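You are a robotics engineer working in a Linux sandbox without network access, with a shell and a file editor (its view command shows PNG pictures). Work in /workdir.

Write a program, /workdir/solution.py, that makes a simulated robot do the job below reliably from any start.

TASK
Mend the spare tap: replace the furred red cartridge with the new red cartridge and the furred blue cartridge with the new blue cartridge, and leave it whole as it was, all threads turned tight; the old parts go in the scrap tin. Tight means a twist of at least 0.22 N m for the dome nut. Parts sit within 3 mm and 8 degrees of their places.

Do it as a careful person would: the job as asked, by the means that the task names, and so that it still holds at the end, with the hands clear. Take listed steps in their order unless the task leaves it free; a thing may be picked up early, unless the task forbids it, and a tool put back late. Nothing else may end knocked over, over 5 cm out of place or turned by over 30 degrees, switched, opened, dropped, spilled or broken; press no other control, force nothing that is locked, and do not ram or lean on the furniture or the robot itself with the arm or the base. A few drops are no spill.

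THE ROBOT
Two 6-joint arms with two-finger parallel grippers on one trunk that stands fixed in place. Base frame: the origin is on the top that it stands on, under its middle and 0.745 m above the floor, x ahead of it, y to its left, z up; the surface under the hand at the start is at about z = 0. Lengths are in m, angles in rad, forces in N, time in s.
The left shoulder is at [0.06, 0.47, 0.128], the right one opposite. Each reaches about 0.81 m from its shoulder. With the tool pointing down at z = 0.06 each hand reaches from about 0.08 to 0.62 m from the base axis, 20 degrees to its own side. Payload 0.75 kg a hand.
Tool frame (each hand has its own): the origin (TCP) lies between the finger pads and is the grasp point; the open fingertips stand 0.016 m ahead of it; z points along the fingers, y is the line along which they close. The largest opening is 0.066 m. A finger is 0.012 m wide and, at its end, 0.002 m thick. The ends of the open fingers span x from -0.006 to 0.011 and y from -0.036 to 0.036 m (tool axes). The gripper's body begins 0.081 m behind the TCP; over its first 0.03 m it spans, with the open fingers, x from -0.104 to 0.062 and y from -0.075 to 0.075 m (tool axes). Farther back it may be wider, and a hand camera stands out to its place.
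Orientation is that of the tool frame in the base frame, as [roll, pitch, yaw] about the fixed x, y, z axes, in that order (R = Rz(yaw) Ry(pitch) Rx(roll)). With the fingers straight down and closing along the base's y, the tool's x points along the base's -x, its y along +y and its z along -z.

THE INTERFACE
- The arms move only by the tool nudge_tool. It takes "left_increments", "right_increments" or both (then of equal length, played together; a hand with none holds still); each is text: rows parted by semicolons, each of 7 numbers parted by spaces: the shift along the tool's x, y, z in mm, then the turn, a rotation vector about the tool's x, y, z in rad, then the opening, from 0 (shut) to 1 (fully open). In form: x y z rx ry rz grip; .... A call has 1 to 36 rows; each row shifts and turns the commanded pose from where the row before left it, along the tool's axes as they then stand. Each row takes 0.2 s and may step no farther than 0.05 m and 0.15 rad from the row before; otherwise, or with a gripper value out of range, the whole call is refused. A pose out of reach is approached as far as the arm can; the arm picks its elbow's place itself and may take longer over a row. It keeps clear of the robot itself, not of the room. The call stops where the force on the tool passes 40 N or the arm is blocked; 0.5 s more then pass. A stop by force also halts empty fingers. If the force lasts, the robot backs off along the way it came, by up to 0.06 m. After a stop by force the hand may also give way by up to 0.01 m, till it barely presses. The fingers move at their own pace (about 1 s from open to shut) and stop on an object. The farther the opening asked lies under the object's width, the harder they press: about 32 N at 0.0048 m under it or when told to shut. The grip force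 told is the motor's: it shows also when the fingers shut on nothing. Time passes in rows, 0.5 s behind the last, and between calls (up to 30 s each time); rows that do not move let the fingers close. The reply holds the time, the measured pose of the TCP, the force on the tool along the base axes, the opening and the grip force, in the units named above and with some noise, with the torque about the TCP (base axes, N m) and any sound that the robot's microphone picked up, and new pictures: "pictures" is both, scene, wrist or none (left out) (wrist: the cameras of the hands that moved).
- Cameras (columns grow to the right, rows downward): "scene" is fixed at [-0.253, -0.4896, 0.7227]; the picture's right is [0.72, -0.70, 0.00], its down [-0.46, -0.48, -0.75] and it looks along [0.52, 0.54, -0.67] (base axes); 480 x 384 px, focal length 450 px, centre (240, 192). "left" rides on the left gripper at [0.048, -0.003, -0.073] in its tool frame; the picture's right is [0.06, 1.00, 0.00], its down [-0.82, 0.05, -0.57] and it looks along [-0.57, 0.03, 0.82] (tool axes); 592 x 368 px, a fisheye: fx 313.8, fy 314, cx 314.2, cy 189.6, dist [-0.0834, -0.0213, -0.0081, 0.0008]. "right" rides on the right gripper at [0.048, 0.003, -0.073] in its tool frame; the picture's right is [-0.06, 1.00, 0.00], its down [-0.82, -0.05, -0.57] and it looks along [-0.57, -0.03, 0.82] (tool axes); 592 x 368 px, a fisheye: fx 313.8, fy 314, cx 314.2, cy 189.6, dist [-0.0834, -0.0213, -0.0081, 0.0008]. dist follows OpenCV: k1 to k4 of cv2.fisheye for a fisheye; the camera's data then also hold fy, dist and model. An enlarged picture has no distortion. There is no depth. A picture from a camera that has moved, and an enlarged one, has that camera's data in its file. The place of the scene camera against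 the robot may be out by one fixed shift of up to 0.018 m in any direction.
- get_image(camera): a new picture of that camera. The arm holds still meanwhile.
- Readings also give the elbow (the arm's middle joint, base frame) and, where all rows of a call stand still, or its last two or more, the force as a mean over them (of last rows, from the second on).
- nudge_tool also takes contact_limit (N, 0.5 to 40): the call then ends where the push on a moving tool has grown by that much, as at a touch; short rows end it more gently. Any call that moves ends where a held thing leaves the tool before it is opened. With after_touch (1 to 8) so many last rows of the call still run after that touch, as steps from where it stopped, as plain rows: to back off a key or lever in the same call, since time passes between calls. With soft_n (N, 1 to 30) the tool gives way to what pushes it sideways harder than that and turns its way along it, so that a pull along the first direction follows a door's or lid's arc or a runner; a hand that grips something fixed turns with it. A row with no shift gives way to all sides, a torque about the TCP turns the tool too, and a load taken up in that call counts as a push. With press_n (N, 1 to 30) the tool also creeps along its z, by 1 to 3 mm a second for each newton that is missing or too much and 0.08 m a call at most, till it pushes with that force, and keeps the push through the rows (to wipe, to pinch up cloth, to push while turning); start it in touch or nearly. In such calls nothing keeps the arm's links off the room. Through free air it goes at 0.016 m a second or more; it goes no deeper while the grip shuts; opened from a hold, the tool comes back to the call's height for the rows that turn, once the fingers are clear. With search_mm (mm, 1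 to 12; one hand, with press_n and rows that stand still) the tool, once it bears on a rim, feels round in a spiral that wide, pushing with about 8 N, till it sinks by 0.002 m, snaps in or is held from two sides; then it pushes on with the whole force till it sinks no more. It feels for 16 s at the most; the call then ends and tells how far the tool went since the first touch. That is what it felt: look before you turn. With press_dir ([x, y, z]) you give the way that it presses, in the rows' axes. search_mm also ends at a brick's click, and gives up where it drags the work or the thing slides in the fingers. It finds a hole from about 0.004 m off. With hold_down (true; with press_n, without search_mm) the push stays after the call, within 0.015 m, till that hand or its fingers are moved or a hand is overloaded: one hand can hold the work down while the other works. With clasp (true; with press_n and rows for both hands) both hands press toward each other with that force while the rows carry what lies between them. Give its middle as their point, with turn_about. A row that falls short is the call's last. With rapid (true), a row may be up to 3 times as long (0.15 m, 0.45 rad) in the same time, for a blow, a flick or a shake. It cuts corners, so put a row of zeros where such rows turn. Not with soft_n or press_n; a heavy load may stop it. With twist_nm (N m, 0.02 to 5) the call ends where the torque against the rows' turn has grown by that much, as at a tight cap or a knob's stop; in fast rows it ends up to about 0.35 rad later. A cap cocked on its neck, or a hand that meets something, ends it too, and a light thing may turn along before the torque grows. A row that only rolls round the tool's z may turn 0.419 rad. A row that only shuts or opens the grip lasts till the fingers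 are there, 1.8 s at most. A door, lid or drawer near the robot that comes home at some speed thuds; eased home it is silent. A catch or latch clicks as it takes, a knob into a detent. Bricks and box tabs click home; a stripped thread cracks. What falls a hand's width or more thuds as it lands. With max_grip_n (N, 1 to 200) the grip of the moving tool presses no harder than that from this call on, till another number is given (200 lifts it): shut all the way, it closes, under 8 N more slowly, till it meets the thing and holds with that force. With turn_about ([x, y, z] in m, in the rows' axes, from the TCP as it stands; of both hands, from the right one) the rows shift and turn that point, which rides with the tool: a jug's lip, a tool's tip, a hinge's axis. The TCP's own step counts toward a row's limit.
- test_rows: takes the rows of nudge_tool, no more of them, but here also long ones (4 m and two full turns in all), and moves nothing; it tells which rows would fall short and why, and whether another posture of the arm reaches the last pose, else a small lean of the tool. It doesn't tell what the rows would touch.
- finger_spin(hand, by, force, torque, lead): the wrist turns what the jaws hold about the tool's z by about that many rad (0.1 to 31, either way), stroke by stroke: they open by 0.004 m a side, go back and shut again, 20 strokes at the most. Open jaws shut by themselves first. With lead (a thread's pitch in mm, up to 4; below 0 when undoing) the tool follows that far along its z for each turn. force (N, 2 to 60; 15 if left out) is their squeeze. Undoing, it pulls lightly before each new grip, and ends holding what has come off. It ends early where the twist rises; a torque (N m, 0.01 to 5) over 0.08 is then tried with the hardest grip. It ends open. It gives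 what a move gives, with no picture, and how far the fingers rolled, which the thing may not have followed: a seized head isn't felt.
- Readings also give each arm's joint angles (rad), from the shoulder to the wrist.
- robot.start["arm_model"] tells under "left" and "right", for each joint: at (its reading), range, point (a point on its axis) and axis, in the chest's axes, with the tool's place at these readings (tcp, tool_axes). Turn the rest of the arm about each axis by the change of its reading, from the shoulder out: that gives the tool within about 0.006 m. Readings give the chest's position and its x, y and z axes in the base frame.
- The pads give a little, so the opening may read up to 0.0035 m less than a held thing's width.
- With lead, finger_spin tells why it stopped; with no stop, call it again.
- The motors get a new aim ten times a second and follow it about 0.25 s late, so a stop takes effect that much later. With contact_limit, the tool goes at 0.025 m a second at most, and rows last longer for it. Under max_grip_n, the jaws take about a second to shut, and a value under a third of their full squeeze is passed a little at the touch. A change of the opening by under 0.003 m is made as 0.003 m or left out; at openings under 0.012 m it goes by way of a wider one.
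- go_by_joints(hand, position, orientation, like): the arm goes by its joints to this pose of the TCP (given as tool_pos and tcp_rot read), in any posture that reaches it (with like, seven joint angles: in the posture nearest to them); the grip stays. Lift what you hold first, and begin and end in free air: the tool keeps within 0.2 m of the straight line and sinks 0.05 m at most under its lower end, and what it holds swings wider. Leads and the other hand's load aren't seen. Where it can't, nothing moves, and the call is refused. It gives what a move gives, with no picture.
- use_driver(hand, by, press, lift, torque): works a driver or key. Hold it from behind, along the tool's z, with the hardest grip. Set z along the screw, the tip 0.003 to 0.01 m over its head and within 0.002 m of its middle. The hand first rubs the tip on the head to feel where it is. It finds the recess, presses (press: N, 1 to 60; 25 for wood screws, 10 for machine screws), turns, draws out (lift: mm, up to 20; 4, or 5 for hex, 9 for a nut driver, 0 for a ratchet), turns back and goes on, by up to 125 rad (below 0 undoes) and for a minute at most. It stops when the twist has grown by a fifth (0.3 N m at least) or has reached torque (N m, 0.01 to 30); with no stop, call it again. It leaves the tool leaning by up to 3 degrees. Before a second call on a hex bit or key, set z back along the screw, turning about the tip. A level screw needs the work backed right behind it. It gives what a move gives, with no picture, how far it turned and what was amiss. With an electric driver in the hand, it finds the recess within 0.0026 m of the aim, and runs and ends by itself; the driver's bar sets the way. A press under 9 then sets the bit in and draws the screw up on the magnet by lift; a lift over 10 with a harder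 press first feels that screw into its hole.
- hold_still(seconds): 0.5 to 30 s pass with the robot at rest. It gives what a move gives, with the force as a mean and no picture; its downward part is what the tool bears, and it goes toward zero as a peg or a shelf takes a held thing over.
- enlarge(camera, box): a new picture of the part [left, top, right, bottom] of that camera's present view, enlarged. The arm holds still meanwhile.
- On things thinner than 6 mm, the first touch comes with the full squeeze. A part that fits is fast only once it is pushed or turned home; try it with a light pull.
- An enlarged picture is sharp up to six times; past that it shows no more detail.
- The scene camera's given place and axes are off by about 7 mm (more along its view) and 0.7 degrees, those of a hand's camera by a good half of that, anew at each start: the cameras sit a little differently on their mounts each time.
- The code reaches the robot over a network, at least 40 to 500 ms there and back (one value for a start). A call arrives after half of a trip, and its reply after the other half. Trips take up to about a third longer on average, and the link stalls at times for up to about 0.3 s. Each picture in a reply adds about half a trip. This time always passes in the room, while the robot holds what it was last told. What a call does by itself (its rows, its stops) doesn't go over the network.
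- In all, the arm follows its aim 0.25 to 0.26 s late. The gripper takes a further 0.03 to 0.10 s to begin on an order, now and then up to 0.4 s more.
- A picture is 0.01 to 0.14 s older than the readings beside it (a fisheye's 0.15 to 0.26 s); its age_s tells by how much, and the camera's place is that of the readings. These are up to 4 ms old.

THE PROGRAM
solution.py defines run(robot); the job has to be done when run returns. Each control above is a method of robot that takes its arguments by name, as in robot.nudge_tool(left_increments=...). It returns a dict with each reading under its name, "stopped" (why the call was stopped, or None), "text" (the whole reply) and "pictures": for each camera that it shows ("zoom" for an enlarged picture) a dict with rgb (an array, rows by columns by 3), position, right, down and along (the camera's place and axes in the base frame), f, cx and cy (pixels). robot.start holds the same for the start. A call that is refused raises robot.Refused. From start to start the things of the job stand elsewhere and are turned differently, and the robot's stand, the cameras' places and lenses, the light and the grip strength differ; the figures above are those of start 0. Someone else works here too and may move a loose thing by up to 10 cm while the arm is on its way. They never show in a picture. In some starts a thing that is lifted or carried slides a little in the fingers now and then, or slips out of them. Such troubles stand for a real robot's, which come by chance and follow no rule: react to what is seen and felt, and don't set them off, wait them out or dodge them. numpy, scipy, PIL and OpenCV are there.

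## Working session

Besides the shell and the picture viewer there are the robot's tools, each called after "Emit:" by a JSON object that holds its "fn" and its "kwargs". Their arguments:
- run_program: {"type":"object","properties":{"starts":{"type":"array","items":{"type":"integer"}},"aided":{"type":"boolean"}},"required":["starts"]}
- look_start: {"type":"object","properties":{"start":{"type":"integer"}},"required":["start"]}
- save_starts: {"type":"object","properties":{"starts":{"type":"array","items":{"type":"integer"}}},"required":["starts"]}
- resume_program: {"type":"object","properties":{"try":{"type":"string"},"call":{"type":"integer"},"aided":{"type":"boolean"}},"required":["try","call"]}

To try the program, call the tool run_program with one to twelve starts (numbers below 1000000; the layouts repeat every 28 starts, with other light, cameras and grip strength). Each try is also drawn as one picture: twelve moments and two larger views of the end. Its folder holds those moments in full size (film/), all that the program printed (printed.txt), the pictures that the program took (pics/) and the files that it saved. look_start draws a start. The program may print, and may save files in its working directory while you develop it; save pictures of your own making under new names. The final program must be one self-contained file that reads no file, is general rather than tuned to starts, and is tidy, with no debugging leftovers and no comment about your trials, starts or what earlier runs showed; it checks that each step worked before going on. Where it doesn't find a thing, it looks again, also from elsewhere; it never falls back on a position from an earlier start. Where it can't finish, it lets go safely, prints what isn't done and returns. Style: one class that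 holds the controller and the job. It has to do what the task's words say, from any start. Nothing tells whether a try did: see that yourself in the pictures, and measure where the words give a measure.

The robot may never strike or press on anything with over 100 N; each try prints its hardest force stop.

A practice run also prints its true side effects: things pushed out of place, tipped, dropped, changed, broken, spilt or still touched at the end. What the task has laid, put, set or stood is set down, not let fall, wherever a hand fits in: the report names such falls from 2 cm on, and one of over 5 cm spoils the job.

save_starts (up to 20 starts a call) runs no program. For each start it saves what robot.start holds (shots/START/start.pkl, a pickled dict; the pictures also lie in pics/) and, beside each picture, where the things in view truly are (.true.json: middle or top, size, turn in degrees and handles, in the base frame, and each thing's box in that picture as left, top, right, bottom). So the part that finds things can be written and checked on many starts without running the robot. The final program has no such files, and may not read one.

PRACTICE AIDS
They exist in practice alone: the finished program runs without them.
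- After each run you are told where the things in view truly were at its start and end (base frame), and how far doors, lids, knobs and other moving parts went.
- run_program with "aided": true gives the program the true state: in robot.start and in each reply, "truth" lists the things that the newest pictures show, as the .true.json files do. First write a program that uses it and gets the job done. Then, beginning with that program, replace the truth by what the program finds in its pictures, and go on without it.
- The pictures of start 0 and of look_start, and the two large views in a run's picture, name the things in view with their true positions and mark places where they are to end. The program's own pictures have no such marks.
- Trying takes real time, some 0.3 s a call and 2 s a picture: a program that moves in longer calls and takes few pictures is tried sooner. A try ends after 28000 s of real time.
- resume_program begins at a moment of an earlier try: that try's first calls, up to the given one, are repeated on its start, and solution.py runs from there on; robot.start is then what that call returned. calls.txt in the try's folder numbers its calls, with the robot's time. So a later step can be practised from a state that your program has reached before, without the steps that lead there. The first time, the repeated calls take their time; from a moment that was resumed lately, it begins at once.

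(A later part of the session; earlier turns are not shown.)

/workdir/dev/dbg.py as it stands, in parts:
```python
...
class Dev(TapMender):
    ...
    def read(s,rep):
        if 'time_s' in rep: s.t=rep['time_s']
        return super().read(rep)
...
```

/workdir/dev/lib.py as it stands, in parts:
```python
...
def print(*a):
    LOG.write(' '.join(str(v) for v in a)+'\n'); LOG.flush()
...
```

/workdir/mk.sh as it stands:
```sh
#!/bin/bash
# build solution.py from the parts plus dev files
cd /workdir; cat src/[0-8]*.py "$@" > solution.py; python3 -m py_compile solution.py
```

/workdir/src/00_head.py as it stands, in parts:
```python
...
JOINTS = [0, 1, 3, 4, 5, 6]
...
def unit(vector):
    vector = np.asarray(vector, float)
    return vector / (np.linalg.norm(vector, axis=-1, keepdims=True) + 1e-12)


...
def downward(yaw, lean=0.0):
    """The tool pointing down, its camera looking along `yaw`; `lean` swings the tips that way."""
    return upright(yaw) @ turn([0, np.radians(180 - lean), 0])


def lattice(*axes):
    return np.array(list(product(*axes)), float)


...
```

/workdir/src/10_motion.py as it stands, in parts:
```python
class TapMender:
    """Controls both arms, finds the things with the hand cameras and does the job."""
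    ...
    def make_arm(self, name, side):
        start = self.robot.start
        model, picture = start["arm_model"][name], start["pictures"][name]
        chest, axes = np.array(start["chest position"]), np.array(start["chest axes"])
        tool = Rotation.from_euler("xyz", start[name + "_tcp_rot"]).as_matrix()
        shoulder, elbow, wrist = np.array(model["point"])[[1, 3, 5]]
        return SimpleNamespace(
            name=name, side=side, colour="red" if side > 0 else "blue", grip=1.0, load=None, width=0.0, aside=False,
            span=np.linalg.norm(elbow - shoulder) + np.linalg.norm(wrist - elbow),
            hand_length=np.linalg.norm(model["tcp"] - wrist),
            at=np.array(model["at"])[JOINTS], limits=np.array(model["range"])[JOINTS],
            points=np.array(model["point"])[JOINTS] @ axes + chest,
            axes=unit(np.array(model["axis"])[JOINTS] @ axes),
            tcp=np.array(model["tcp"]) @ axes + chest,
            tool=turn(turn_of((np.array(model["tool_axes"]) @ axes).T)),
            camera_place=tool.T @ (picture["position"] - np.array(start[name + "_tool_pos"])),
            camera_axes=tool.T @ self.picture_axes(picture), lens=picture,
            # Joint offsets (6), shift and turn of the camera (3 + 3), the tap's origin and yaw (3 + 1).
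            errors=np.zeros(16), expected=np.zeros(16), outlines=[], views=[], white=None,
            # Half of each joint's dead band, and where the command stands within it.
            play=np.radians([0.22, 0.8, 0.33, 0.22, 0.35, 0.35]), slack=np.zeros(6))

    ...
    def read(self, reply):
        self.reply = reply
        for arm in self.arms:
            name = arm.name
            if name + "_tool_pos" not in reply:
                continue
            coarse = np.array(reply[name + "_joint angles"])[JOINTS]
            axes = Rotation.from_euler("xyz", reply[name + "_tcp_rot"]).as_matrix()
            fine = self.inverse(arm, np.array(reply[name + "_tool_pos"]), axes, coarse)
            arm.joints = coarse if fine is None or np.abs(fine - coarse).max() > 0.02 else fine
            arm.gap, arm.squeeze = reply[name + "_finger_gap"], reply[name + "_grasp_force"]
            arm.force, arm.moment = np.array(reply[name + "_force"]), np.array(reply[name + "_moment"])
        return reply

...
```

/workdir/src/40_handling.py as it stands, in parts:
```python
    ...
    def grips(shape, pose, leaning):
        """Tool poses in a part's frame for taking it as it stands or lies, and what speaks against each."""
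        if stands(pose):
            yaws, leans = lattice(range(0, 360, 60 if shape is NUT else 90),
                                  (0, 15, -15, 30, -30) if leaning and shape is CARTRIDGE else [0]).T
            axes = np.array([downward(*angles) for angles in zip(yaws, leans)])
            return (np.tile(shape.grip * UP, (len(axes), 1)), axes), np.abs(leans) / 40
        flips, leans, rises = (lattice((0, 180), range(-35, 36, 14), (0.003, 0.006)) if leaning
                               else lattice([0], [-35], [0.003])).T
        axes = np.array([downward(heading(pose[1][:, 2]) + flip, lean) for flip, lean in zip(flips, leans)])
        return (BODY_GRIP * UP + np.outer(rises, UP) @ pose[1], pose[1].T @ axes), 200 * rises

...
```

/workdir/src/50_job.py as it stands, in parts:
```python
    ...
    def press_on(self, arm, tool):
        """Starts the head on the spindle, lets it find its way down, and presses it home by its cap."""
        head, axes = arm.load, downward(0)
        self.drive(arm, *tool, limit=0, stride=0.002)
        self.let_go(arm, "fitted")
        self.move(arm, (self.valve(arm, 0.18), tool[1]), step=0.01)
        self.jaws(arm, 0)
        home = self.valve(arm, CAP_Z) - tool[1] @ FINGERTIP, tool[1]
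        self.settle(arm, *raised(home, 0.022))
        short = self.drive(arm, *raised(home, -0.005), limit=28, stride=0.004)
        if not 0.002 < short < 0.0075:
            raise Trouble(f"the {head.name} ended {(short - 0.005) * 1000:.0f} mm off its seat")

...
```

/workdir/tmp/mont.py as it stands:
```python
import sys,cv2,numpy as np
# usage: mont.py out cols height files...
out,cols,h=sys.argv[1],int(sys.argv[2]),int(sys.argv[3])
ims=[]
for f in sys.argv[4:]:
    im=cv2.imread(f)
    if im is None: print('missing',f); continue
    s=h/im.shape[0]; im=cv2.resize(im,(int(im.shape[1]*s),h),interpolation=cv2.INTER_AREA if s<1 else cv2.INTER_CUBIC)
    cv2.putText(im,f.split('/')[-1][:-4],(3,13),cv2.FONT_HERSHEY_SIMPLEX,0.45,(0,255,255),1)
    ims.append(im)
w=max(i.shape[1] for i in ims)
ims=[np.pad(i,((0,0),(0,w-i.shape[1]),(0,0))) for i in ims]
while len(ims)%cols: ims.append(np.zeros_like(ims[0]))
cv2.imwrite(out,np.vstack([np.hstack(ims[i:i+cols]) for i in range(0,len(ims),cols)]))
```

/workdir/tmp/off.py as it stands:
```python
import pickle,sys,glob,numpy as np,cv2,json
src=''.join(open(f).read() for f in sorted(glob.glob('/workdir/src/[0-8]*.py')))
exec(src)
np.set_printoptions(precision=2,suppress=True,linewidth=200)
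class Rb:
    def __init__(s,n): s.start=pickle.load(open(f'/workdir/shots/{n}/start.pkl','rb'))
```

```bash
cd /workdir && cat dev/dbg.py tmp/p1.py tmp/p2.py tmp/v0.py; ls runs | tail -8
```

```text
import pickle as _pk, time as _time, traceback as _tb, copy as _copy
np.set_printoptions(precision=1, suppress=True, linewidth=200)
LOG=open('log.txt','w')
def log(*a):
    LOG.write(' '.join(str(v) for v in a)+'\n'); LOG.flush()
def _overlay(v,shape,pose):
    img=np.ascontiguousarray(v.picture['rgb'][:,:,::-1])
    px=v.pixels(shape.points@pose[1].T+pose[0])
    for sp in shape.spans: cv2.polylines(img,[cv2.convexHull(np.rint(px[sp]*16).astype(np.int32))],True,(0,255,255),1,cv2.LINE_AA,4)
    return img
def fmt(pose):
    p,A=pose; return f"{np.round(p*1000,1)} yaw={heading(A[:,0]):.1f} z={np.round(A[:,2]*57.3,1)}"
class Counter:
    def __init__(s,robot,start=None): s.r=robot; s.n=0; s.start=start or robot.start; s.Refused=robot.Refused
    def __getattr__(s,k):
        f=getattr(s.r,k)
        def g(**kw):
            s.n+=1; rep=f(**kw); s.last=rep
            if rep.get('truth'): s.truth=rep['truth']
            ex=[l for l in rep['text'].split('\n') if l.startswith(('heard','stopped'))]
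            if ex: log('        | call',s.n,*ex)
            return rep
        return g
class Dev(TapMender):
    t=0; shots=0; O=None; evid=()
    def read(s,rep):
        if 'time_s' in rep: s.t=rep['time_s']
        return super().read(rep)
    def say(s,*a): log(f"[{s.robot.n} t={s.t:.0f}]",*a)
    def show(s,a,tag=''):
        p,R=s.pose(a); e=np.degrees(Rotation.from_matrix(R@np.diag([-1.,1,-1])).as_euler('xyz'))
        s.say(f"{tag:10s} {a.name[0]} p={np.round(p*1000,1)} e={np.round(e,1)} F={a.force} Mz={a.moment[2]} gap={a.gap*1000:.1f} gf={a.squeeze}")
    def true(s,name):
        T=getattr(s.robot,'truth',None)
        if not T: return
        if s.O is None:
            s.O=np.array([t for t in s.robot.start['truth'] if t['name']=='green work board'][0]['centre'])*[1,1,0]+[.03,0,0]
        for x in T:
            if x['name']==name or ('dome' in name and 'dome' in x['name']): log('        T',x['name'],np.round((np.array(x['centre'])-s.O)*1000),'yaw',wrap(x['yaw']-90),'tilt',x.get('tilt'))
    def close_up(s,arm,part,pose,radius=0.05):
        r=super().close_up(arm,part,pose,radius); s.evid=list(s.evid)+[r]; return r
    def picture(s,tag,part,pose):
        for v,sg in s.evid:
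            s.shots+=1; name=f"v{s.shots:02d}_{tag}"
            cv2.imwrite(name+'.jpg',_overlay(v,part.shape,pose))
            _pk.dump(dict(picture=v.picture,place=v.place,axes=v.axes,tool=v.tool,tool_axes=v.tool_axes,gap=v.gap,joints=v.joints,arm=v.arm.name,white=v.arm.white,pose=pose,name=part.name),open(name+'.pkl','wb'))
        if s.evid:
            s.say('  seen',tag,s.shots,part.name,'mid',np.round((pose[0]+pose[1]@part.shape.middle)*1000,1),fmt(pose),'agree',[round(float(x),2) for x in s.agreement(s.evid,part.shape,pose)]); s.true(part.name)
        s.evid=()
    def inspect(s,part):
        s.evid=(); r=super().inspect(part); s.picture('insp',part,part.pose); return r
    def look_in_hand(s,arm):
        s.evid=(); b=arm.load.pose; r=super().look_in_hand(arm); s.say('  in hand',fmt(b),'->',fmt(arm.load.pose)); s.picture('hand',arm.load,compose(s.pose(arm),arm.load.pose)); return r
    def refine(s,evidence,shape,pose,*a,**k):
        r=super().refine(evidence,shape,pose,*a,**k)
        if getattr(s,'taking',None):
            part=s.taking; s.taking=None; s.say('  moved by',np.round((r[0]-pose[0])*1000,1)); s.picture('take',part,r)
        return r
    def take(s,arm,part,grip):
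        s.evid=(); s.say('take',arm.name,part.name,fmt(compose(part.pose,grip))); s.taking=part
        try: return super().take(arm,part,grip)
        finally: s.taking=None
    def put_down(s,arm,pose,state='loose'):
        part=arm.load; s.say('put_down',arm.name,part.name,fmt(pose)); super().put_down(arm,pose,state); s.say('  put',fmt(part.pose))
    def shut_on(s,arm,part,width):
        try: super().shut_on(arm,part,width)
        finally: s.show(arm,'  shut')
    def drive(s,arm,place,axes,limit,stride=0.003):
        s.trace=[]; z0=s.pose(arm)[0]
        try: r=super().drive(arm,place,axes,limit,stride)
        finally: s.say('  drive',np.round(z0*1000,1),'to',np.round(place*1000,1),' '.join(s.trace)); s.trace=None
        s.show(arm,f'  short {r*1000:.1f}'); return r
    def push(s,arm,place,axes,force,slow=4):
        r=super().push(arm,place,axes,force,slow)
        if getattr(s,'trace',None) is not None: p=s.pose(arm)[0]; s.trace.append(f"{abs(force):.0f}:{p[2]*1000:.1f}({np.linalg.norm((p-place)[:2])*1000:.1f},{arm.force[2]:.0f})")
        return r
    def settle(s,arm,place,axes,*a,**k):
        n=s.robot.n; r=super().settle(arm,place,axes,*a,**k)
        if s.robot.n-n>7 or r>.002: s.say(f'  settle {s.robot.n-n} calls miss {r*1000:.2f}')
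        return r
    def roll(s,arm,angle,**k):
        r=super().roll(arm,angle,**k); s.show(arm,f'  roll {angle:.0f}'); return r
    def tighten(s,arm):
        n=s.robot.n; r=super().tighten(arm); s.show(arm,f'  tighten {r} {s.robot.n-n}'); return r
    def recheck_tap(s,arm):
        b=arm.errors.copy(); super().recheck_tap(arm); d=arm.errors-b; s.say('  tap moved',np.round(d[12:14]*1000,1),round(np.degrees(d[15]),2))
    def calibrate(s,a):
        super().calibrate(a); s.say(a.name,np.degrees(a.errors[:6]),a.errors[6:9]*1000,'play',np.round(np.degrees(a.play)*100))
    def candidates(s,part,views):
        r=super().candidates(part,views); s.say('candidates',part.name,[fmt(p) for p in r]); return r
    def find_tin(s,views):
        r=super().find_tin(views); s.say('tin',r,fmt(s.furniture['tin'][:2]) if r else ''); return r
    def recover(s):
        s.say('recover'); super().recover()
    def persist(s,step,*things):
        def wrapped(*t):
            try: return step(*t)
            except Trouble as e:
                s.say('TROUBLE',e); print('trouble at',s.robot.n,step.__name__,str(e)[:110]); s.evid=(); raise
        return super().persist(wrapped,*things)
    def work_through(s,steps):
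        first=0
        if RESUME:
            first,n,arms,parts,s.furniture,s.O=_pk.load(open(RESUME,'rb'))
            for p,d in zip(s.parts,parts): p.__dict__.update(d)
            for a,d in zip(s.arms,arms): a.__dict__.update(d); a.load=next((p for p in s.parts if p.name==d['load']),None)
            s.robot.n=n; s.rest()
        def marked(k,name,step):
            def go(*t):
                if k not in s.done:
                    s.done.add(k); s.say('=====',k,name,f'cpu {_time.process_time():.0f}')
                    _pk.dump((k,s.robot.n,[{**{f:getattr(a,f) for f in ('errors','expected','play','slack','grip','white','aside','width')},'load':a.load and a.load.name} for a in s.arms],
                        [{f:getattr(p,f) for f in ('pose','state','sure')} for p in s.parts],s.furniture,s.O),open(f'step{k}.pkl','wb'))
                return step(*t)
            go.__name__=f'{k} {name}'; return go
        s.done=set()
        super().work_through([(name,marked(k,name,step),*t) for k,(name,step,*t) in enumerate(steps)][first:LAST])
RESUME=None; LAST=None; START=None
def run(robot):
    start=_pk.load(open(START,'rb')) if START else None
    if not START: _pk.dump(robot.start,open('start.pkl','wb'))
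    m=Dev(Counter(robot,start))
    try: m.mend()
    except Exception: log(_tb.format_exc()); raise
exec(open('/workdir/tmp/v0.py').read())
import time
def fmt(pose):
    p,A=pose; return f"{np.round(p*1000)} yaw={heading(A[:,0]):.0f} z={np.round(A[:,2]*57.3)}"
for n in (0,4,6,19):
    run=f'runs/019_start{n}'; m=setup(run,n); T,O=pickle.load(open(run+'/truth.pkl','rb'))
    views=m.left.views+m.right.views
    m.find_leaflet(views); m.find_tin(views)
    for c in ('red','blue'):
        part=m.add_part(c,CARTRIDGE,c,'loose'); t=T[f'new {c} cartridge']; C=np.array(t['centre'])-O
        ev=[(v,m.signs(v,part)) for v in (load(m,f'{run}/{c}{k}.pkl') for k in range(2))]
        part.pose=m.fit_anyhow(ev,CARTRIDGE,C,.005); part.sure=True
        print(n,c,fmt(part.pose),m.agreement(ev,CARTRIDGE,part.pose))
    def take(arm,part,grip): print('   take',arm.name,fmt(compose(part.pose,grip))); m.g=grip; m.p=part
    def put(arm,pose): print('   put',fmt(pose),'tool',fmt(compose(pose,m.g)),round(time.time()-t0,1)); m.p.pose=pose
    m.take=take; m.put_down=put
    for a,part in zip(m.arms,m.parts):
        t0=time.time()
        try: g=m.bring(a,part); print('  final',a.name,fmt(compose(part.pose,g)))
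        except Trouble as e: print('TROUBLE',e)
exec(open('/workdir/tmp/v0.py').read())
for n in (4,19):
    run=f'runs/019_start{n}'; m=setup(run,n); T,O=pickle.load(open(run+'/truth.pkl','rb'))
    views=m.left.views+m.right.views
    m.find_leaflet(views); m.find_tin(views)
    c='blue'
    part=m.add_part(c,CARTRIDGE,c,'loose'); t=T[f'new {c} cartridge']; C=np.array(t['centre'])-O
    ev=[(v,m.signs(v,part)) for v in (load(m,f'{run}/{c}{k}.pkl') for k in range(2))]
    part.pose=m.fit_anyhow(ev,CARTRIDGE,C,.005); part.sure=True
    g,cost=m.grips(CARTRIDGE,part.pose,True); P,A=compose(part.pose,g); a=m.right
    room=np.min([m.room(a,P+r*UP,A,*hand_outline(.046),[c]) for r in (0,.025,.05)],0)
    print('slab deck col tube mouth hot cold board table post foot shoulder leaflet tin')
    for i in range(len(P)): print(np.round(P[i]*1000),round(heading(-A[i][:,0])),np.round(A[i][:,2]*57),round(float(m.stretch(a,P[i],A[i])),3),m.solve(a,P[i],A[i]) is not None,np.round(room[i]*1000).astype(int))
exec(open('/workdir/tmp/off.py').read())
def load(m,path):
    d=pickle.load(open(path,'rb')); a=m.left if d['arm']=='left' else m.right
    v=SimpleNamespace(**d); v.arm=a
    v.pixels=lambda P,v=v: project(v.picture,(P-v.place)@v.axes)
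    return v
def setup(run,n):
    m=TapMender(Rb(n if n<28 else n%28))
    st=pickle.load(open(f'{run}/state.pkl','rb'))
    for a,d in zip(m.arms,st):
        a.__dict__.update(d); a.views=[load(m,f'{run}/{a.name}{k}.pkl') for k in range(7)]
        m.balance(a)
    return m
def overlay(v,shape,place,axes,img=None):
    img=np.ascontiguousarray(v.picture['rgb'][:,:,::-1]) if img is None else img
    px=v.pixels(shape.points@axes.T+place)
    for sp in shape.spans: cv2.polylines(img,[cv2.convexHull(np.rint(px[sp]*16).astype(np.int32))],True,(0,255,255),1,cv2.LINE_AA,4)
    return img
def sheet(ims,cols,h,name='tmp/m.png'):
    ims=[cv2.resize(i,(int(i.shape[1]*h/i.shape[0]),h),interpolation=cv2.INTER_AREA) for i in ims]
    w=max(i.shape[1] for i in ims); ims=[np.pad(i,((0,0),(0,w-i.shape[1]),(0,0))) for i in ims]
    while len(ims)%cols: ims.append(np.zeros_like(ims[0]))
    cv2.imwrite('/workdir/'+name,np.vstack([np.hstack(ims[i:i+cols]) for i in range(0,len(ims),cols)]))
def grey(s): return cv2.cvtColor(((s+1)*127).astype(np.uint8),cv2.COLOR_GRAY2BGR)
015_start8
016_start8
017_start8
018_start8
019_start0
019_start19
019_start4
019_start6
```

```bash
cd /workdir && python3 - <<'E'
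import re
p='src/40_handling.py'; s=open(p).read()
s=s.replace("range(-35, 36, 14), (0.003, 0.006)) if leaning","range(-35, 36, 14), (0.005, 0.008)) if leaning").replace("else lattice([0], [-35], [0.003])).T","else lattice([0], [-35], [0.008])).T").replace("pose[1].T @ axes), 200 * rises","pose[1].T @ axes), 100 * rises")
open(p,'w').write(s)
p='src/50_job.py'; s=open(p).read()
s=s.replace("        head, axes = arm.load, downward(0)\n","        head = arm.load\n")
open(p,'w').write(s)
E
./mk.sh dev/dbg.py; cat tmp/off.py; time python3 tmp/p1.py
```

```text
import pickle,sys,glob,numpy as np,cv2,json
src=''.join(open(f).read() for f in sorted(glob.glob('/workdir/src/[0-8]*.py')))
exec(src)
np.set_printoptions(precision=2,suppress=True,linewidth=200)
class Rb:
    def __init__(s,n): s.start=pickle.load(open(f'/workdir/shots/{n}/start.pkl','rb'))
0 red [-128. -222.    9.] yaw=148 z=[ 0.  0. 57.] [0.7  0.79]
0 blue [114.   4.  11.] yaw=96 z=[52. -0. 24.] [0.84 0.75]
   take right [-128. -222.   68.] yaw=-122 z=[  0.   0. -57.]
   put [-138.  134.    9.] yaw=148 z=[ 0.  0. 57.] tool [-138.  134.   68.] yaw=-122 z=[  0.   0. -57.] 0.6
  final left [-138.  134.   68.] yaw=-122 z=[  0.   0. -57.]
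   take right [143.   4.  30.] yaw=180 z=[  7.  -0. -57.]
   put [  86. -269.    9.] yaw=-135 z=[-0.  0. 57.] tool [  89. -273.   43.] yaw=-60 z=[-27.  47. -18.] 2.6
  final right [  86. -269.   68.] yaw=135 z=[  0.  -0. -57.]
4 red [ -63. -239.    8.] yaw=-51 z=[ 0.  0. 57.] [0.77 0.77]
4 blue [111. -33.  12.] yaw=-85 z=[57.  0.  8.] [0.81 0.8 ]
   take right [ -63. -239.   67.] yaw=-141 z=[ 12.   9. -55.]
   put [-142.  113.    9.] yaw=-21 z=[ 0.  0. 57.] tool [-142.  113.   68.] yaw=-111 z=[  5.  14. -55.] 0.7
  final left [-142.  113.   68.] yaw=-111 z=[  0.   0. -57.]
   take right [143. -33.  25.] yaw=-180 z=[ 21.   0. -53.]
   put [  42. -239.   21.] yaw=-180 z=[  0. -57.   0.] tool [  42. -272.   29.] yaw=90 z=[  0. -13. -56.] 2.2
   take right [  42. -271.   26.] yaw=90 z=[ -0.  33. -47.]
   put [  38. -247.    9.] yaw=-0 z=[ 0.  0. 57.] tool [  36. -252.   41.] yaw=-120 z=[ 23.  41. -33.] 4.8
  final right [  38. -247.   68.] yaw=90 z=[ -0.  -0. -57.]
6 red [-144. -198.    9.] yaw=-177 z=[ 0.  0. 57.] [0.68 0.78]
6 blue [90. 94. 10.] yaw=-43 z=[ 0.  0. 57.] [0.71 0.69]
   take right [-144. -198.   68.] yaw=93 z=[  0.  -0. -57.]
   put [-142.  111.    9.] yaw=33 z=[ 0.  0. 57.] tool [-142.  111.   68.] yaw=-57 z=[ -0.   0. -57.] 0.5
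  final left [-142.  111.   68.] yaw=123 z=[  0.  -0. -57.]
   take left [90. 94. 69.] yaw=47 z=[-19. -21. -50.]
   put [-142. -136.    9.] yaw=17 z=[ 0.  0. 57.] tool [-142. -136.   68.] yaw=107 z=[  9. -27. -50.] 1.2
  final right [-142. -136.   68.] yaw=107 z=[  0.  -0. -57.]
19 red [ -73. -178.    8.] yaw=-141 z=[ 0.  0. 57.] [0.77 0.74]
19 blue [119. -85.  13.] yaw=84 z=[57.  3. -2.] [0.82 0.71]
   take right [ -73. -178.   68.] yaw=-141 z=[  0.   0. -57.]
   put [-141.  114.    9.] yaw=-51 z=[ 0.  0. 57.] tool [-141.  114.   68.] yaw=-51 z=[ -0.   0. -57.] 0.5
  final left [-141.  114.   68.] yaw=-51 z=[ -0.   0. -57.]
   take right [151. -83.  20.] yaw=-177 z=[  7.   0. -57.]
   put [  83. -239.   21.] yaw=3 z=[  3. -57.  -0.] tool [  85. -271.   29.] yaw=93 z=[  0.  -9. -57.] 3.1
   take right [  85. -271.   26.] yaw=93 z=[ -2.  33. -47.]
   put [  84. -246.    9.] yaw=-69 z=[-0.  0. 57.] tool [  87. -250.   41.] yaw=-57 z=[-26.  39. -33.] 6.0
  final right [  84. -246.   68.] yaw=111 z=[  0.  -0. -57.]
real	0m35.081s
user	0m33.092s
sys	0m0.567s
```

Emit:
{"fn": "run_program", "kwargs": {"starts": [8], "aided": true}}

```text
start 8: the program ran to its end; ended at 324 s after 200 calls; force stops 0; side effects: none; picture: runs/020_start8/film.png
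truly, at the start (base frame, m): new red cartridge middle [0.247, -0.235, 0.04], turned 122.0 degrees; new blue cartridge middle [0.466, -0.092, 0.04], turned -88.0 degrees; dome nut middle [0.36, 0.04, 0.086], turned -90.0 degrees; hot tap head middle [0.36, 0.04, 0.123], turned -90.0 degrees; dome nut middle [0.36, -0.14, 0.086], turned -90.0 degrees; cold tap head middle [0.36, -0.14, 0.123], turned -90.0 degrees; scrap top [0.36, 0.178, 0.013], turned -90.0 degrees; spare tap middle [0.319, -0.05, 0.079], turned -90.0 degrees; green work board middle [0.33, -0.05, 0.005], turned -90.0 degrees; scrap tin middle [0.36, 0.178, 0.021], turned -90.0 degrees; spare tap leaflet middle [0.649, -0.01, 0.133], turned -89.0 degrees
truly, at the end (base frame, m): new red cartridge middle [0.22, 0.062, 0.04], turned -2.0 degrees; new blue cartridge middle [0.466, -0.092, 0.04], turned -88.0 degrees; dome nut middle [0.359, 0.041, 0.086], turned -113.0 degrees; hot tap head middle [0.22, 0.217, 0.025], turned -90.0 degrees; dome nut middle [0.359, -0.139, 0.086], turned -90.0 degrees; cold tap head middle [0.359, -0.139, 0.123], turned -90.0 degrees; furred red cartridge middle [0.357, 0.041, 0.094], turned -90.0 degrees; furred blue cartridge middle [0.357, -0.139, 0.094], turned -90.0 degrees; scrap top [0.36, 0.178, 0.013], turned -90.0 degrees; spare tap middle [0.318, -0.049, 0.079], turned -90.0 degrees; green work board middle [0.33, -0.05, 0.005], turned -90.0 degrees; scrap tin middle [0.36, 0.178, 0.021], turned -90.0 degrees; spare tap leaflet middle [0.649, -0.01, 0.133], turned -89.0 degrees
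trouble at 182 3 taking off the hot dome nut the left arm cannot reach [0.  0.1 0.1]
Stopped because the left arm cannot reach [0.  0.1 0.2]. Not done: taking off the hot dome nut, taking off the furred red cartridge, scrapping the furred red cartridge, fitting the new red cartridge, fitting the hot dome nut, fitting the hot tap head, fetching the new blue cartridge, taking off the cold tap head, taking off the cold dome nut, taking off the furred blue cartridge, scrapping the furred blue cartridge, fitting the new blue cartridge, fitting the cold dome nut, fitting the cold tap head.
The left hand could not be cleared away: the left arm cannot reach [0.  0.1 0.2].
The right hand could not be cleared away: the left arm cannot reach [0.  0.1 0.2].
```

```bash
cd /workdir && cat runs/020_start8/log.txt | cut -c1-400; ls runs/020_start8
```

```text
[0 t=0] ===== 0 finding the things cpu 1
[34 t=52] left [-0.1 -0.4  0.6  0.2 -0.8 -0.2] [-5.8 -2.9 12.6] play [ 21. 140.  24.  27.  29.  22.]
[68 t=104] right [ 0.  -0.4  0.3 -2.8  2.2  2.5] [-2.7  5.6  2.5] play [  7. 104.  65.  27.  15.  10.]
[68 t=104] tin True [ -1.2 226.7   0. ] yaw=1.0 z=[ 0.   0.  57.3]
[68 t=104] candidates new red cartridge ['[-114.5 -186.3   11.2] yaw=34.2 z=[ 0.   0.  57.3]']
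[68 t=104] candidates new blue cartridge ['[107.6 -42.2  10.5] yaw=-177.3 z=[ 0.   0.  57.3]']
[68 t=104] ===== 1 fetching the new red cartridge cpu 24
[75 t=134]   seen insp 2 new red cartridge mid [-112.5 -186.4   38. ] [-114.3 -187.3    7.2] yaw=27.7 z=[ 0.   0.  57.3] agree [0.79, 0.67]
        T new red cartridge [-113. -185.   40.] yaw 32.0 tilt 0
[75 t=134] take right new red cartridge [-114.3 -187.3   66.4] yaw=27.7 z=[ -0.   -0.  -57.3]
[80 t=148]   moved by [ 0.1 -0.1  0. ]
[80 t=148]   seen take 3 new red cartridge mid [-112.4 -186.4   38. ] [-114.2 -187.4    7.2] yaw=31.4 z=[ 0.   0.  57.3] agree [0.76]
        T new red cartridge [-113. -185.   40.] yaw 32.0 tilt 0
[87 t=158]   shut     r p=[-113.1 -187.3   67. ] e=[   0.2    0.2 -148.6] F=[-5.3 -7.1 -0.7] Mz=-0.01 gap=6.8 gf=32.6
[88 t=160] put_down right new red cartridge [-139.9  114.5    9. ] yaw=-92.3 z=[ 0.   0.  57.3]
[91 t=168]   in hand [-1.1 -0.  59.8] yaw=-0.0 z=[ -0.    0.  -57.3] -> [-0.5 -0.3 59.1] yaw=0.3 z=[ -0.2   0.1 -57.3]
[91 t=168]   seen hand 4 new red cartridge mid [-135.9  112.2   73.6] [-135.7  113.6   42.7] yaw=-93.3 z=[-0.1  1.1 57.3] agree [0.51]
        T new red cartridge [-136.  113.   73.] yaw -93.0 tilt 1
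[100 t=182]   drive [-139.7  113.1   74.4] to [-140.1  113.8   56.1] 0:71.9(2.5,-4) 0:72.9(0.7,-3) 2:70.8(1.1,4) 2:68.3(1.8,-1) 2:68.3(1.3,6) 4:68.3(1.0,10)
[100 t=182]   short 12.2 r p=[-139.9  112.8   68.5] e=[ 0.3 -0.3 88. ] F=[ 7.2 22.3  9.3] Mz=0.04 gap=6.8 gf=32.7
[102 t=184]   put [-139.9  113.6    9. ] yaw=-92.3 z=[ 0.  -0.  57.3]
[102 t=184] ===== 2 taking off the hot tap head cpu 27
[107 t=194]   tap moved [-0.2  0. ] -0.01
[116 t=207]   shut     l p=[  0.5  90.3 126. ] e=[ 0.1 -0.3  0.4] F=[ 11.7 -16.8   2. ] Mz=-0.03 gap=53.4 gf=33.0
        | call 118 heard: pop
[126 t=222]   drive [  0.5  90.3 126. ] to [  0.   90.  152.5] 0:126.1(0.6,-11) 2:128.1(0.4,-16) 2:129.7(0.6,-22) 2:131.5(0.7,-23) 2:134.4(0.8,-23) 2:135.7(0.8,-17) 2:135.7(0.8,-19) 4:145.6(3.2,-4) 4:154.9(0.4,-4)
[126 t=222]   short -2.4 l p=[  0.5  90.9 155. ] e=[-0.4 -0.9  0.3] F=[ 3.5 -6.6 -5.1] Mz=-0.01 gap=53.4 gf=32.7
[127 t=223] put_down left hot tap head [-140.  270.    9.] yaw=-0.0 z=[-0.   0.  57.3]
[136 t=239]   drive [-138.4  270.5   34.9] to [-140.  270.   16.] 0:32.3(0.5,5) 0:29.1(1.0,2) 0:27.5(1.3,10) 0:27.1(1.5,14) 2:26.4(1.8,14) 4:26.2(1.9,15)
[136 t=239]   short 10.2 l p=[-138.6  268.8   26.2] e=[-0.4 -0.1  0.3] F=[-1.4  2.7  5.7] Mz=-0.04 gap=53.0 gf=32.3
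[138 t=242]   put [-138.6  268.7    9. ] yaw=-0.0 z=[-0.   0.  57.3]
[138 t=242] ===== 3 taking off the hot dome nut cpu 27
[142 t=251]   tap moved [0.1 0.2] -0.04
[151 t=265]   settle 8 calls miss 1.07
[152 t=267]   shut     l p=[-0.8 90.4 87.2] e=[  0.    0.5 154.7] F=[-0.8 -0.1  2.3] Mz=0.06 gap=46.4 gf=32.7
[154 t=269]   roll -300 l p=[-0.3 90.  87. ] e=[ -0.3   0.4 131.1] F=[-2.3  4.8  3.3] Mz=0.58 gap=46.1 gf=32.2
[160 t=277]   shut     l p=[-0.5 90.5 88.4] e=[  0.1  -0.  154.7] F=[-3.   5.9  1.3] Mz=-0.02 gap=46.9 gf=33.4
[162 t=280]   roll -300 l p=[ 2.2 86.9 88.2] e=[  0.2   1.  130. ] F=[ 2.4 -4.6  0.8] Mz=0.21 gap=46.1 gf=29.8
[170 t=291]   shut     l p=[ 0.8 90.  89.7] e=[  0.3   0.3 154.6] F=[-3.3  4.3  2.1] Mz=0.04 gap=46.2 gf=32.8
[172 t=293]   roll -300 l p=[ 4.2 85.  89.9] e=[  0.4   2.  132.3] F=[ 2.1 -3.1  0.4] Mz=0.82 gap=45.6 gf=30.2
[180 t=303]   shut     l p=[ 1.  90.2 90.8] e=[ -0.1  -0.2 154.7] F=[-10.9  13.4  -0.9] Mz=-0.01 gap=46.1 gf=32.8
[182 t=305]   roll -300 l p=[ 4.3 85.2 91.4] e=[  0.3   1.2 131.8] F=[ 10.5 -15.8   3.7] Mz=0.62 gap=45.6 gf=31.0
[182 t=305]   drive [ 4.3 85.2 91.4] to [ 0.  90.  99.4] 
[182 t=305] TROUBLE the left arm cannot reach [0.  0.1 0.1]
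[182 t=305] recover
[185 t=309] recover
[188 t=312] recover
[191 t=315] recover
[194 t=318] recover
[197 t=321] recover
calls.txt
film
film.png
log.txt
pics
printed.txt
solution.py
start.pkl
step0.pkl
step1.pkl
step2.pkl
step3.pkl
v01_insp.jpg
v01_insp.pkl
v02_insp.jpg
v02_insp.pkl
v03_take.jpg
v03_take.pkl
v04_hand.jpg
v04_hand.pkl
```

```bash
cd /workdir && cat > tmp/a1.py <<'E'
exec(open('/workdir/tmp/off.py').read())
for n in (8,3):
  m=TapMender(Rb(n))
  for a in m.arms: print(a.name,a.axes,a.at,a.joints,a.limits,a.tool[:,2],sep='\n')
E
python3 tmp/a1.py; grep -n "eye(6)\[5\]\|joints\[5\]\|\[:5\]" src/*.py
```

```text
left
[[ 0.    0.   -1.  ]
 [ 0.88  0.47  0.  ]
 [ 0.88  0.47  0.  ]
 [-0.42  0.78 -0.47]
 [ 0.88  0.47  0.  ]
 [ 0.01 -0.01  1.  ]]
[ 1.08  0.57  0.51 -0.    2.07  1.07]
[ 1.08  0.57  0.51 -0.    2.07  1.07]
[[-3.05  3.05]
 [-1.82  1.22]
 [ 0.03  3.11]
 [-3.05  3.05]
 [-1.83  2.2 ]
 [-3.05  3.05]]
[-0.01  0.01 -1.  ]
right
[[ 0.    0.    1.  ]
 [-0.77  0.64  0.  ]
 [-0.77  0.64  0.  ]
 [ 0.62  0.74  0.24]
 [-0.77  0.64  0.  ]
 [-0.01 -0.01 -1.  ]]
[0.87 0.15 1.18 0.   1.83 0.87]
[0.87 0.15 1.18 0.   1.83 0.87]
[[-3.05  3.05]
 [-1.82  1.22]
 [ 0.03  3.11]
 [-3.05  3.05]
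 [-1.83  2.2 ]
 [-3.05  3.05]]
[-0.01 -0.01 -1.  ]
left
[[ 0.    0.   -1.  ]
 [ 0.77  0.64  0.  ]
 [ 0.77  0.64  0.  ]
 [-0.63  0.74 -0.24]
 [ 0.77  0.64  0.  ]
 [ 0.01 -0.01  1.  ]]
[ 0.87  0.13  1.2  -0.    1.82  0.87]
[ 0.87  0.13  1.2  -0.    1.82  0.87]
[[-3.05  3.05]
 [-1.82  1.22]
 [ 0.03  3.11]
 [-3.05  3.05]
 [-1.83  2.2 ]
 [-3.05  3.05]]
[-0.01  0.01 -1.  ]
right
[[ 0.    0.    1.  ]
 [-0.86  0.5   0.  ]
 [-0.86  0.5   0.  ]
 [ 0.48  0.83  0.28]
 [-0.86  0.5   0.  ]
 [-0.01 -0.01 -1.  ]]
[1.04 0.24 1.04 0.   1.87 1.04]
[1.05 0.24 1.04 0.   1.87 1.04]
[[-3.05  3.05]
 [-1.82  1.22]
 [ 0.03  3.11]
 [-3.05  3.05]
 [-1.83  2.2 ]
 [-3.05  3.05]]
[-0.01 -0.01 -1.  ]
src/10_motion.py:100:        joints[5] = wrap(joints[5], 2 * np.pi)
src/10_motion.py:203:        spin = turn_of(first_axes.T @ self.pose(arm, np.r_[goal[:5], start[5]])[1])
src/10_motion.py:213:            path.append(np.r_[joints[:5], start[5] + roll * i / count])
src/50_job.py:24:        path = arm.joints + np.outer(np.linspace(0, np.radians(angle), int(abs(angle) / 8.3) + 2)[1:], np.eye(6)[5])
src/50_job.py:104:            start, tight = arm.joints[5], False
src/50_job.py:105:            while not tight and np.degrees(arm.joints[5] - start) < STROKE - 10:
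src/50_job.py:106:                stopped = self.roll(arm, STROKE - np.degrees(arm.joints[5] - start), twist_nm=0.2,
src/50_job.py:111:            turned += np.degrees(arm.joints[5] - start)
src/50_job.py:123:            self.check(arm, self.send(arm, [np.radians(0.6) * np.eye(6)[5]] + [np.zeros(6)] * 2))
```

```bash
cd /workdir && python3 tmp/mont.py tmp/m.png 4 380 runs/020_start8/v0*.jpg
```

```text
(no output)
```

View /workdir/tmp/m.png

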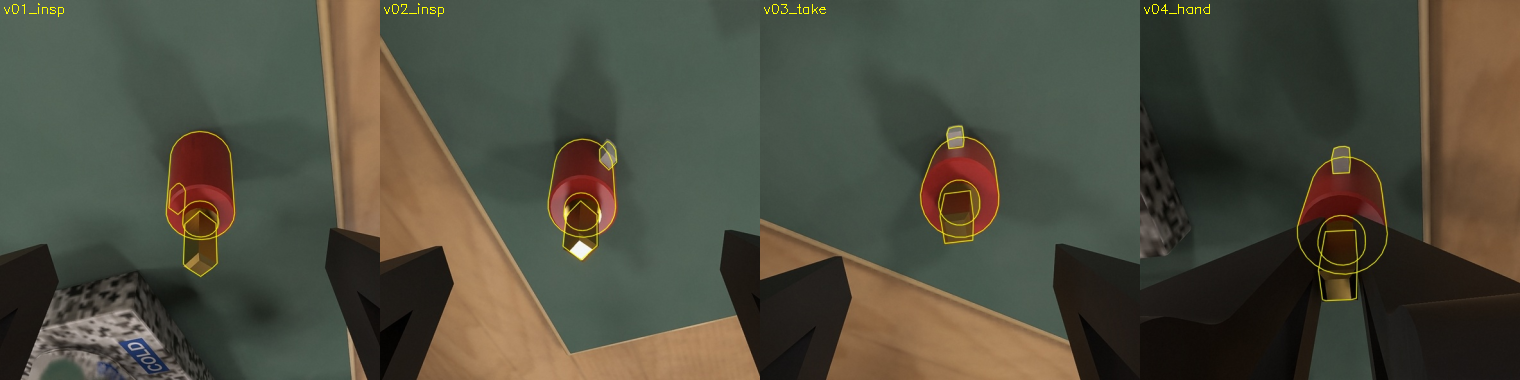

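```bash
cd /workdir && python3 - <<'E'
p='src/10_motion.py'; s=open(p).read()
s=s.replace("""        shoulder, elbow, wrist = np.array(model["point"])[[1, 3, 5]]
""","""        shoulder, elbow, wrist = np.array(model["point"])[[1, 3, 5]]
        # One arm counts its rolling joints the other way round.
        sense = np.sign(model["axis"][0][2]) ** np.array([1, 0, 0, 1, 0, 1])
""")
s=s.replace("""            at=np.array(model["at"])[JOINTS], limits=np.array(model["range"])[JOINTS],
""","""            sense=sense, at=np.array(model["at"])[JOINTS] * sense, limits=np.array(model["range"])[JOINTS],
""")
s=s.replace("""axes=unit(np.array(model["axis"])[JOINTS] @ axes),""","""axes=unit(np.array(model["axis"])[JOINTS] @ axes) * sense[:, None],""")
s=s.replace("""coarse = np.array(reply[name + "_joint angles"])[JOINTS]""","""coarse = np.array(reply[name + "_joint angles"])[JOINTS] * arm.sense""")
open(p,'w').write(s)
E
./mk.sh dev/dbg.py; python3 tmp/a1.py | head -20
```

```text
left
[[-0.   -0.    1.  ]
 [ 0.88  0.47  0.  ]
 [ 0.88  0.47  0.  ]
 [ 0.42 -0.78  0.47]
 [ 0.88  0.47  0.  ]
 [-0.01  0.01 -1.  ]]
[-1.08  0.57  0.51  0.    2.07 -1.07]
[-1.08  0.57  0.51  0.    2.07 -1.07]
[[-3.05  3.05]
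 [-1.82  1.22]
 [ 0.03  3.11]
 [-3.05  3.05]
 [-1.83  2.2 ]
 [-3.05  3.05]]
[-0.01  0.01 -1.  ]
right
[[ 0.    0.    1.  ]
 [-0.77  0.64  0.  ]
 [-0.77  0.64  0.  ]
```

Emit:
{"fn": "run_program", "kwargs": {"starts": [8], "aided": true}}

```text
start 8: the program ran to its end; ended at 1215 s after 724 calls; force stops 5, the hardest at 40 N; side effects: none; picture: runs/021_start8/film.png
truly, at the start (base frame, m): new red cartridge middle [0.247, -0.235, 0.04], turned 122.0 degrees; new blue cartridge middle [0.466, -0.092, 0.04], turned -88.0 degrees; dome nut middle [0.36, 0.04, 0.086], turned -90.0 degrees; hot tap head middle [0.36, 0.04, 0.123], turned -90.0 degrees; dome nut middle [0.36, -0.14, 0.086], turned -90.0 degrees; cold tap head middle [0.36, -0.14, 0.123], turned -90.0 degrees; scrap top [0.36, 0.178, 0.013], turned -90.0 degrees; spare tap middle [0.319, -0.05, 0.079], turned -90.0 degrees; green work board middle [0.33, -0.05, 0.005], turned -90.0 degrees; scrap tin middle [0.36, 0.178, 0.021], turned -90.0 degrees; spare tap leaflet middle [0.649, -0.01, 0.133], turned -89.0 degrees
truly, at the end (base frame, m): new red cartridge middle [0.357, 0.04, 0.094], turned -90.0 degrees; new blue cartridge middle [0.466, -0.093, 0.04], turned -88.0 degrees; dome nut middle [0.359, 0.04, 0.086], turned 59.0 degrees; hot tap head middle [0.218, 0.216, 0.025], turned 89.0 degrees; dome nut middle [0.36, -0.14, 0.086], turned -90.0 degrees; cold tap head middle [0.36, -0.14, 0.123], turned -90.0 degrees; furred red cartridge middle [0.399, 0.195, 0.044], turned 0.0 degrees; scrap top [0.361, 0.177, 0.013], turned -90.0 degrees; scrap tin middle [0.361, 0.177, 0.021], turned -90.0 degrees; spare tap middle [0.318, -0.051, 0.079], turned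 -90.0 degrees; green work board middle [0.33, -0.05, 0.005], turned -90.0 degrees
trouble at 417 8 fitting the hot tap head the left arm stopped in row 4 (left hand): the force on the tool passed its limit at 40 N (the readings are fr
trouble at 517 8 fitting the hot tap head the left arm stopped in row 3 (left hand): the force on the tool passed its limit at 40 N (the readings are fr
trouble at 578 8 fitting the hot tap head the left arm stopped in row 4 (left hand): the force on the tool passed its limit at 40 N (the readings are fr
trouble at 643 8 fitting the hot tap head the left arm stopped in row 5 (left hand): the force on the tool passed its limit at 40 N (the readings are fr
trouble at 706 8 fitting the hot tap head the left arm stopped in row 4 (left hand): the force on the tool passed its limit at 40 N (the readings are fr
Stopped because the left arm stopped in row 4 (left hand): the force on the tool passed its limit at 40 N (the readings are from after the stop); the commanded pose is now the measured one. Not done: fitting the hot tap head, fetching the new blue cartridge, taking off the cold tap head, taking off the cold dome nut, taking off the furred blue cartridge, scrapping the furred blue cartridge, fitting the new blue cartridge, fitting the cold dome nut, fitting the cold tap head.
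```

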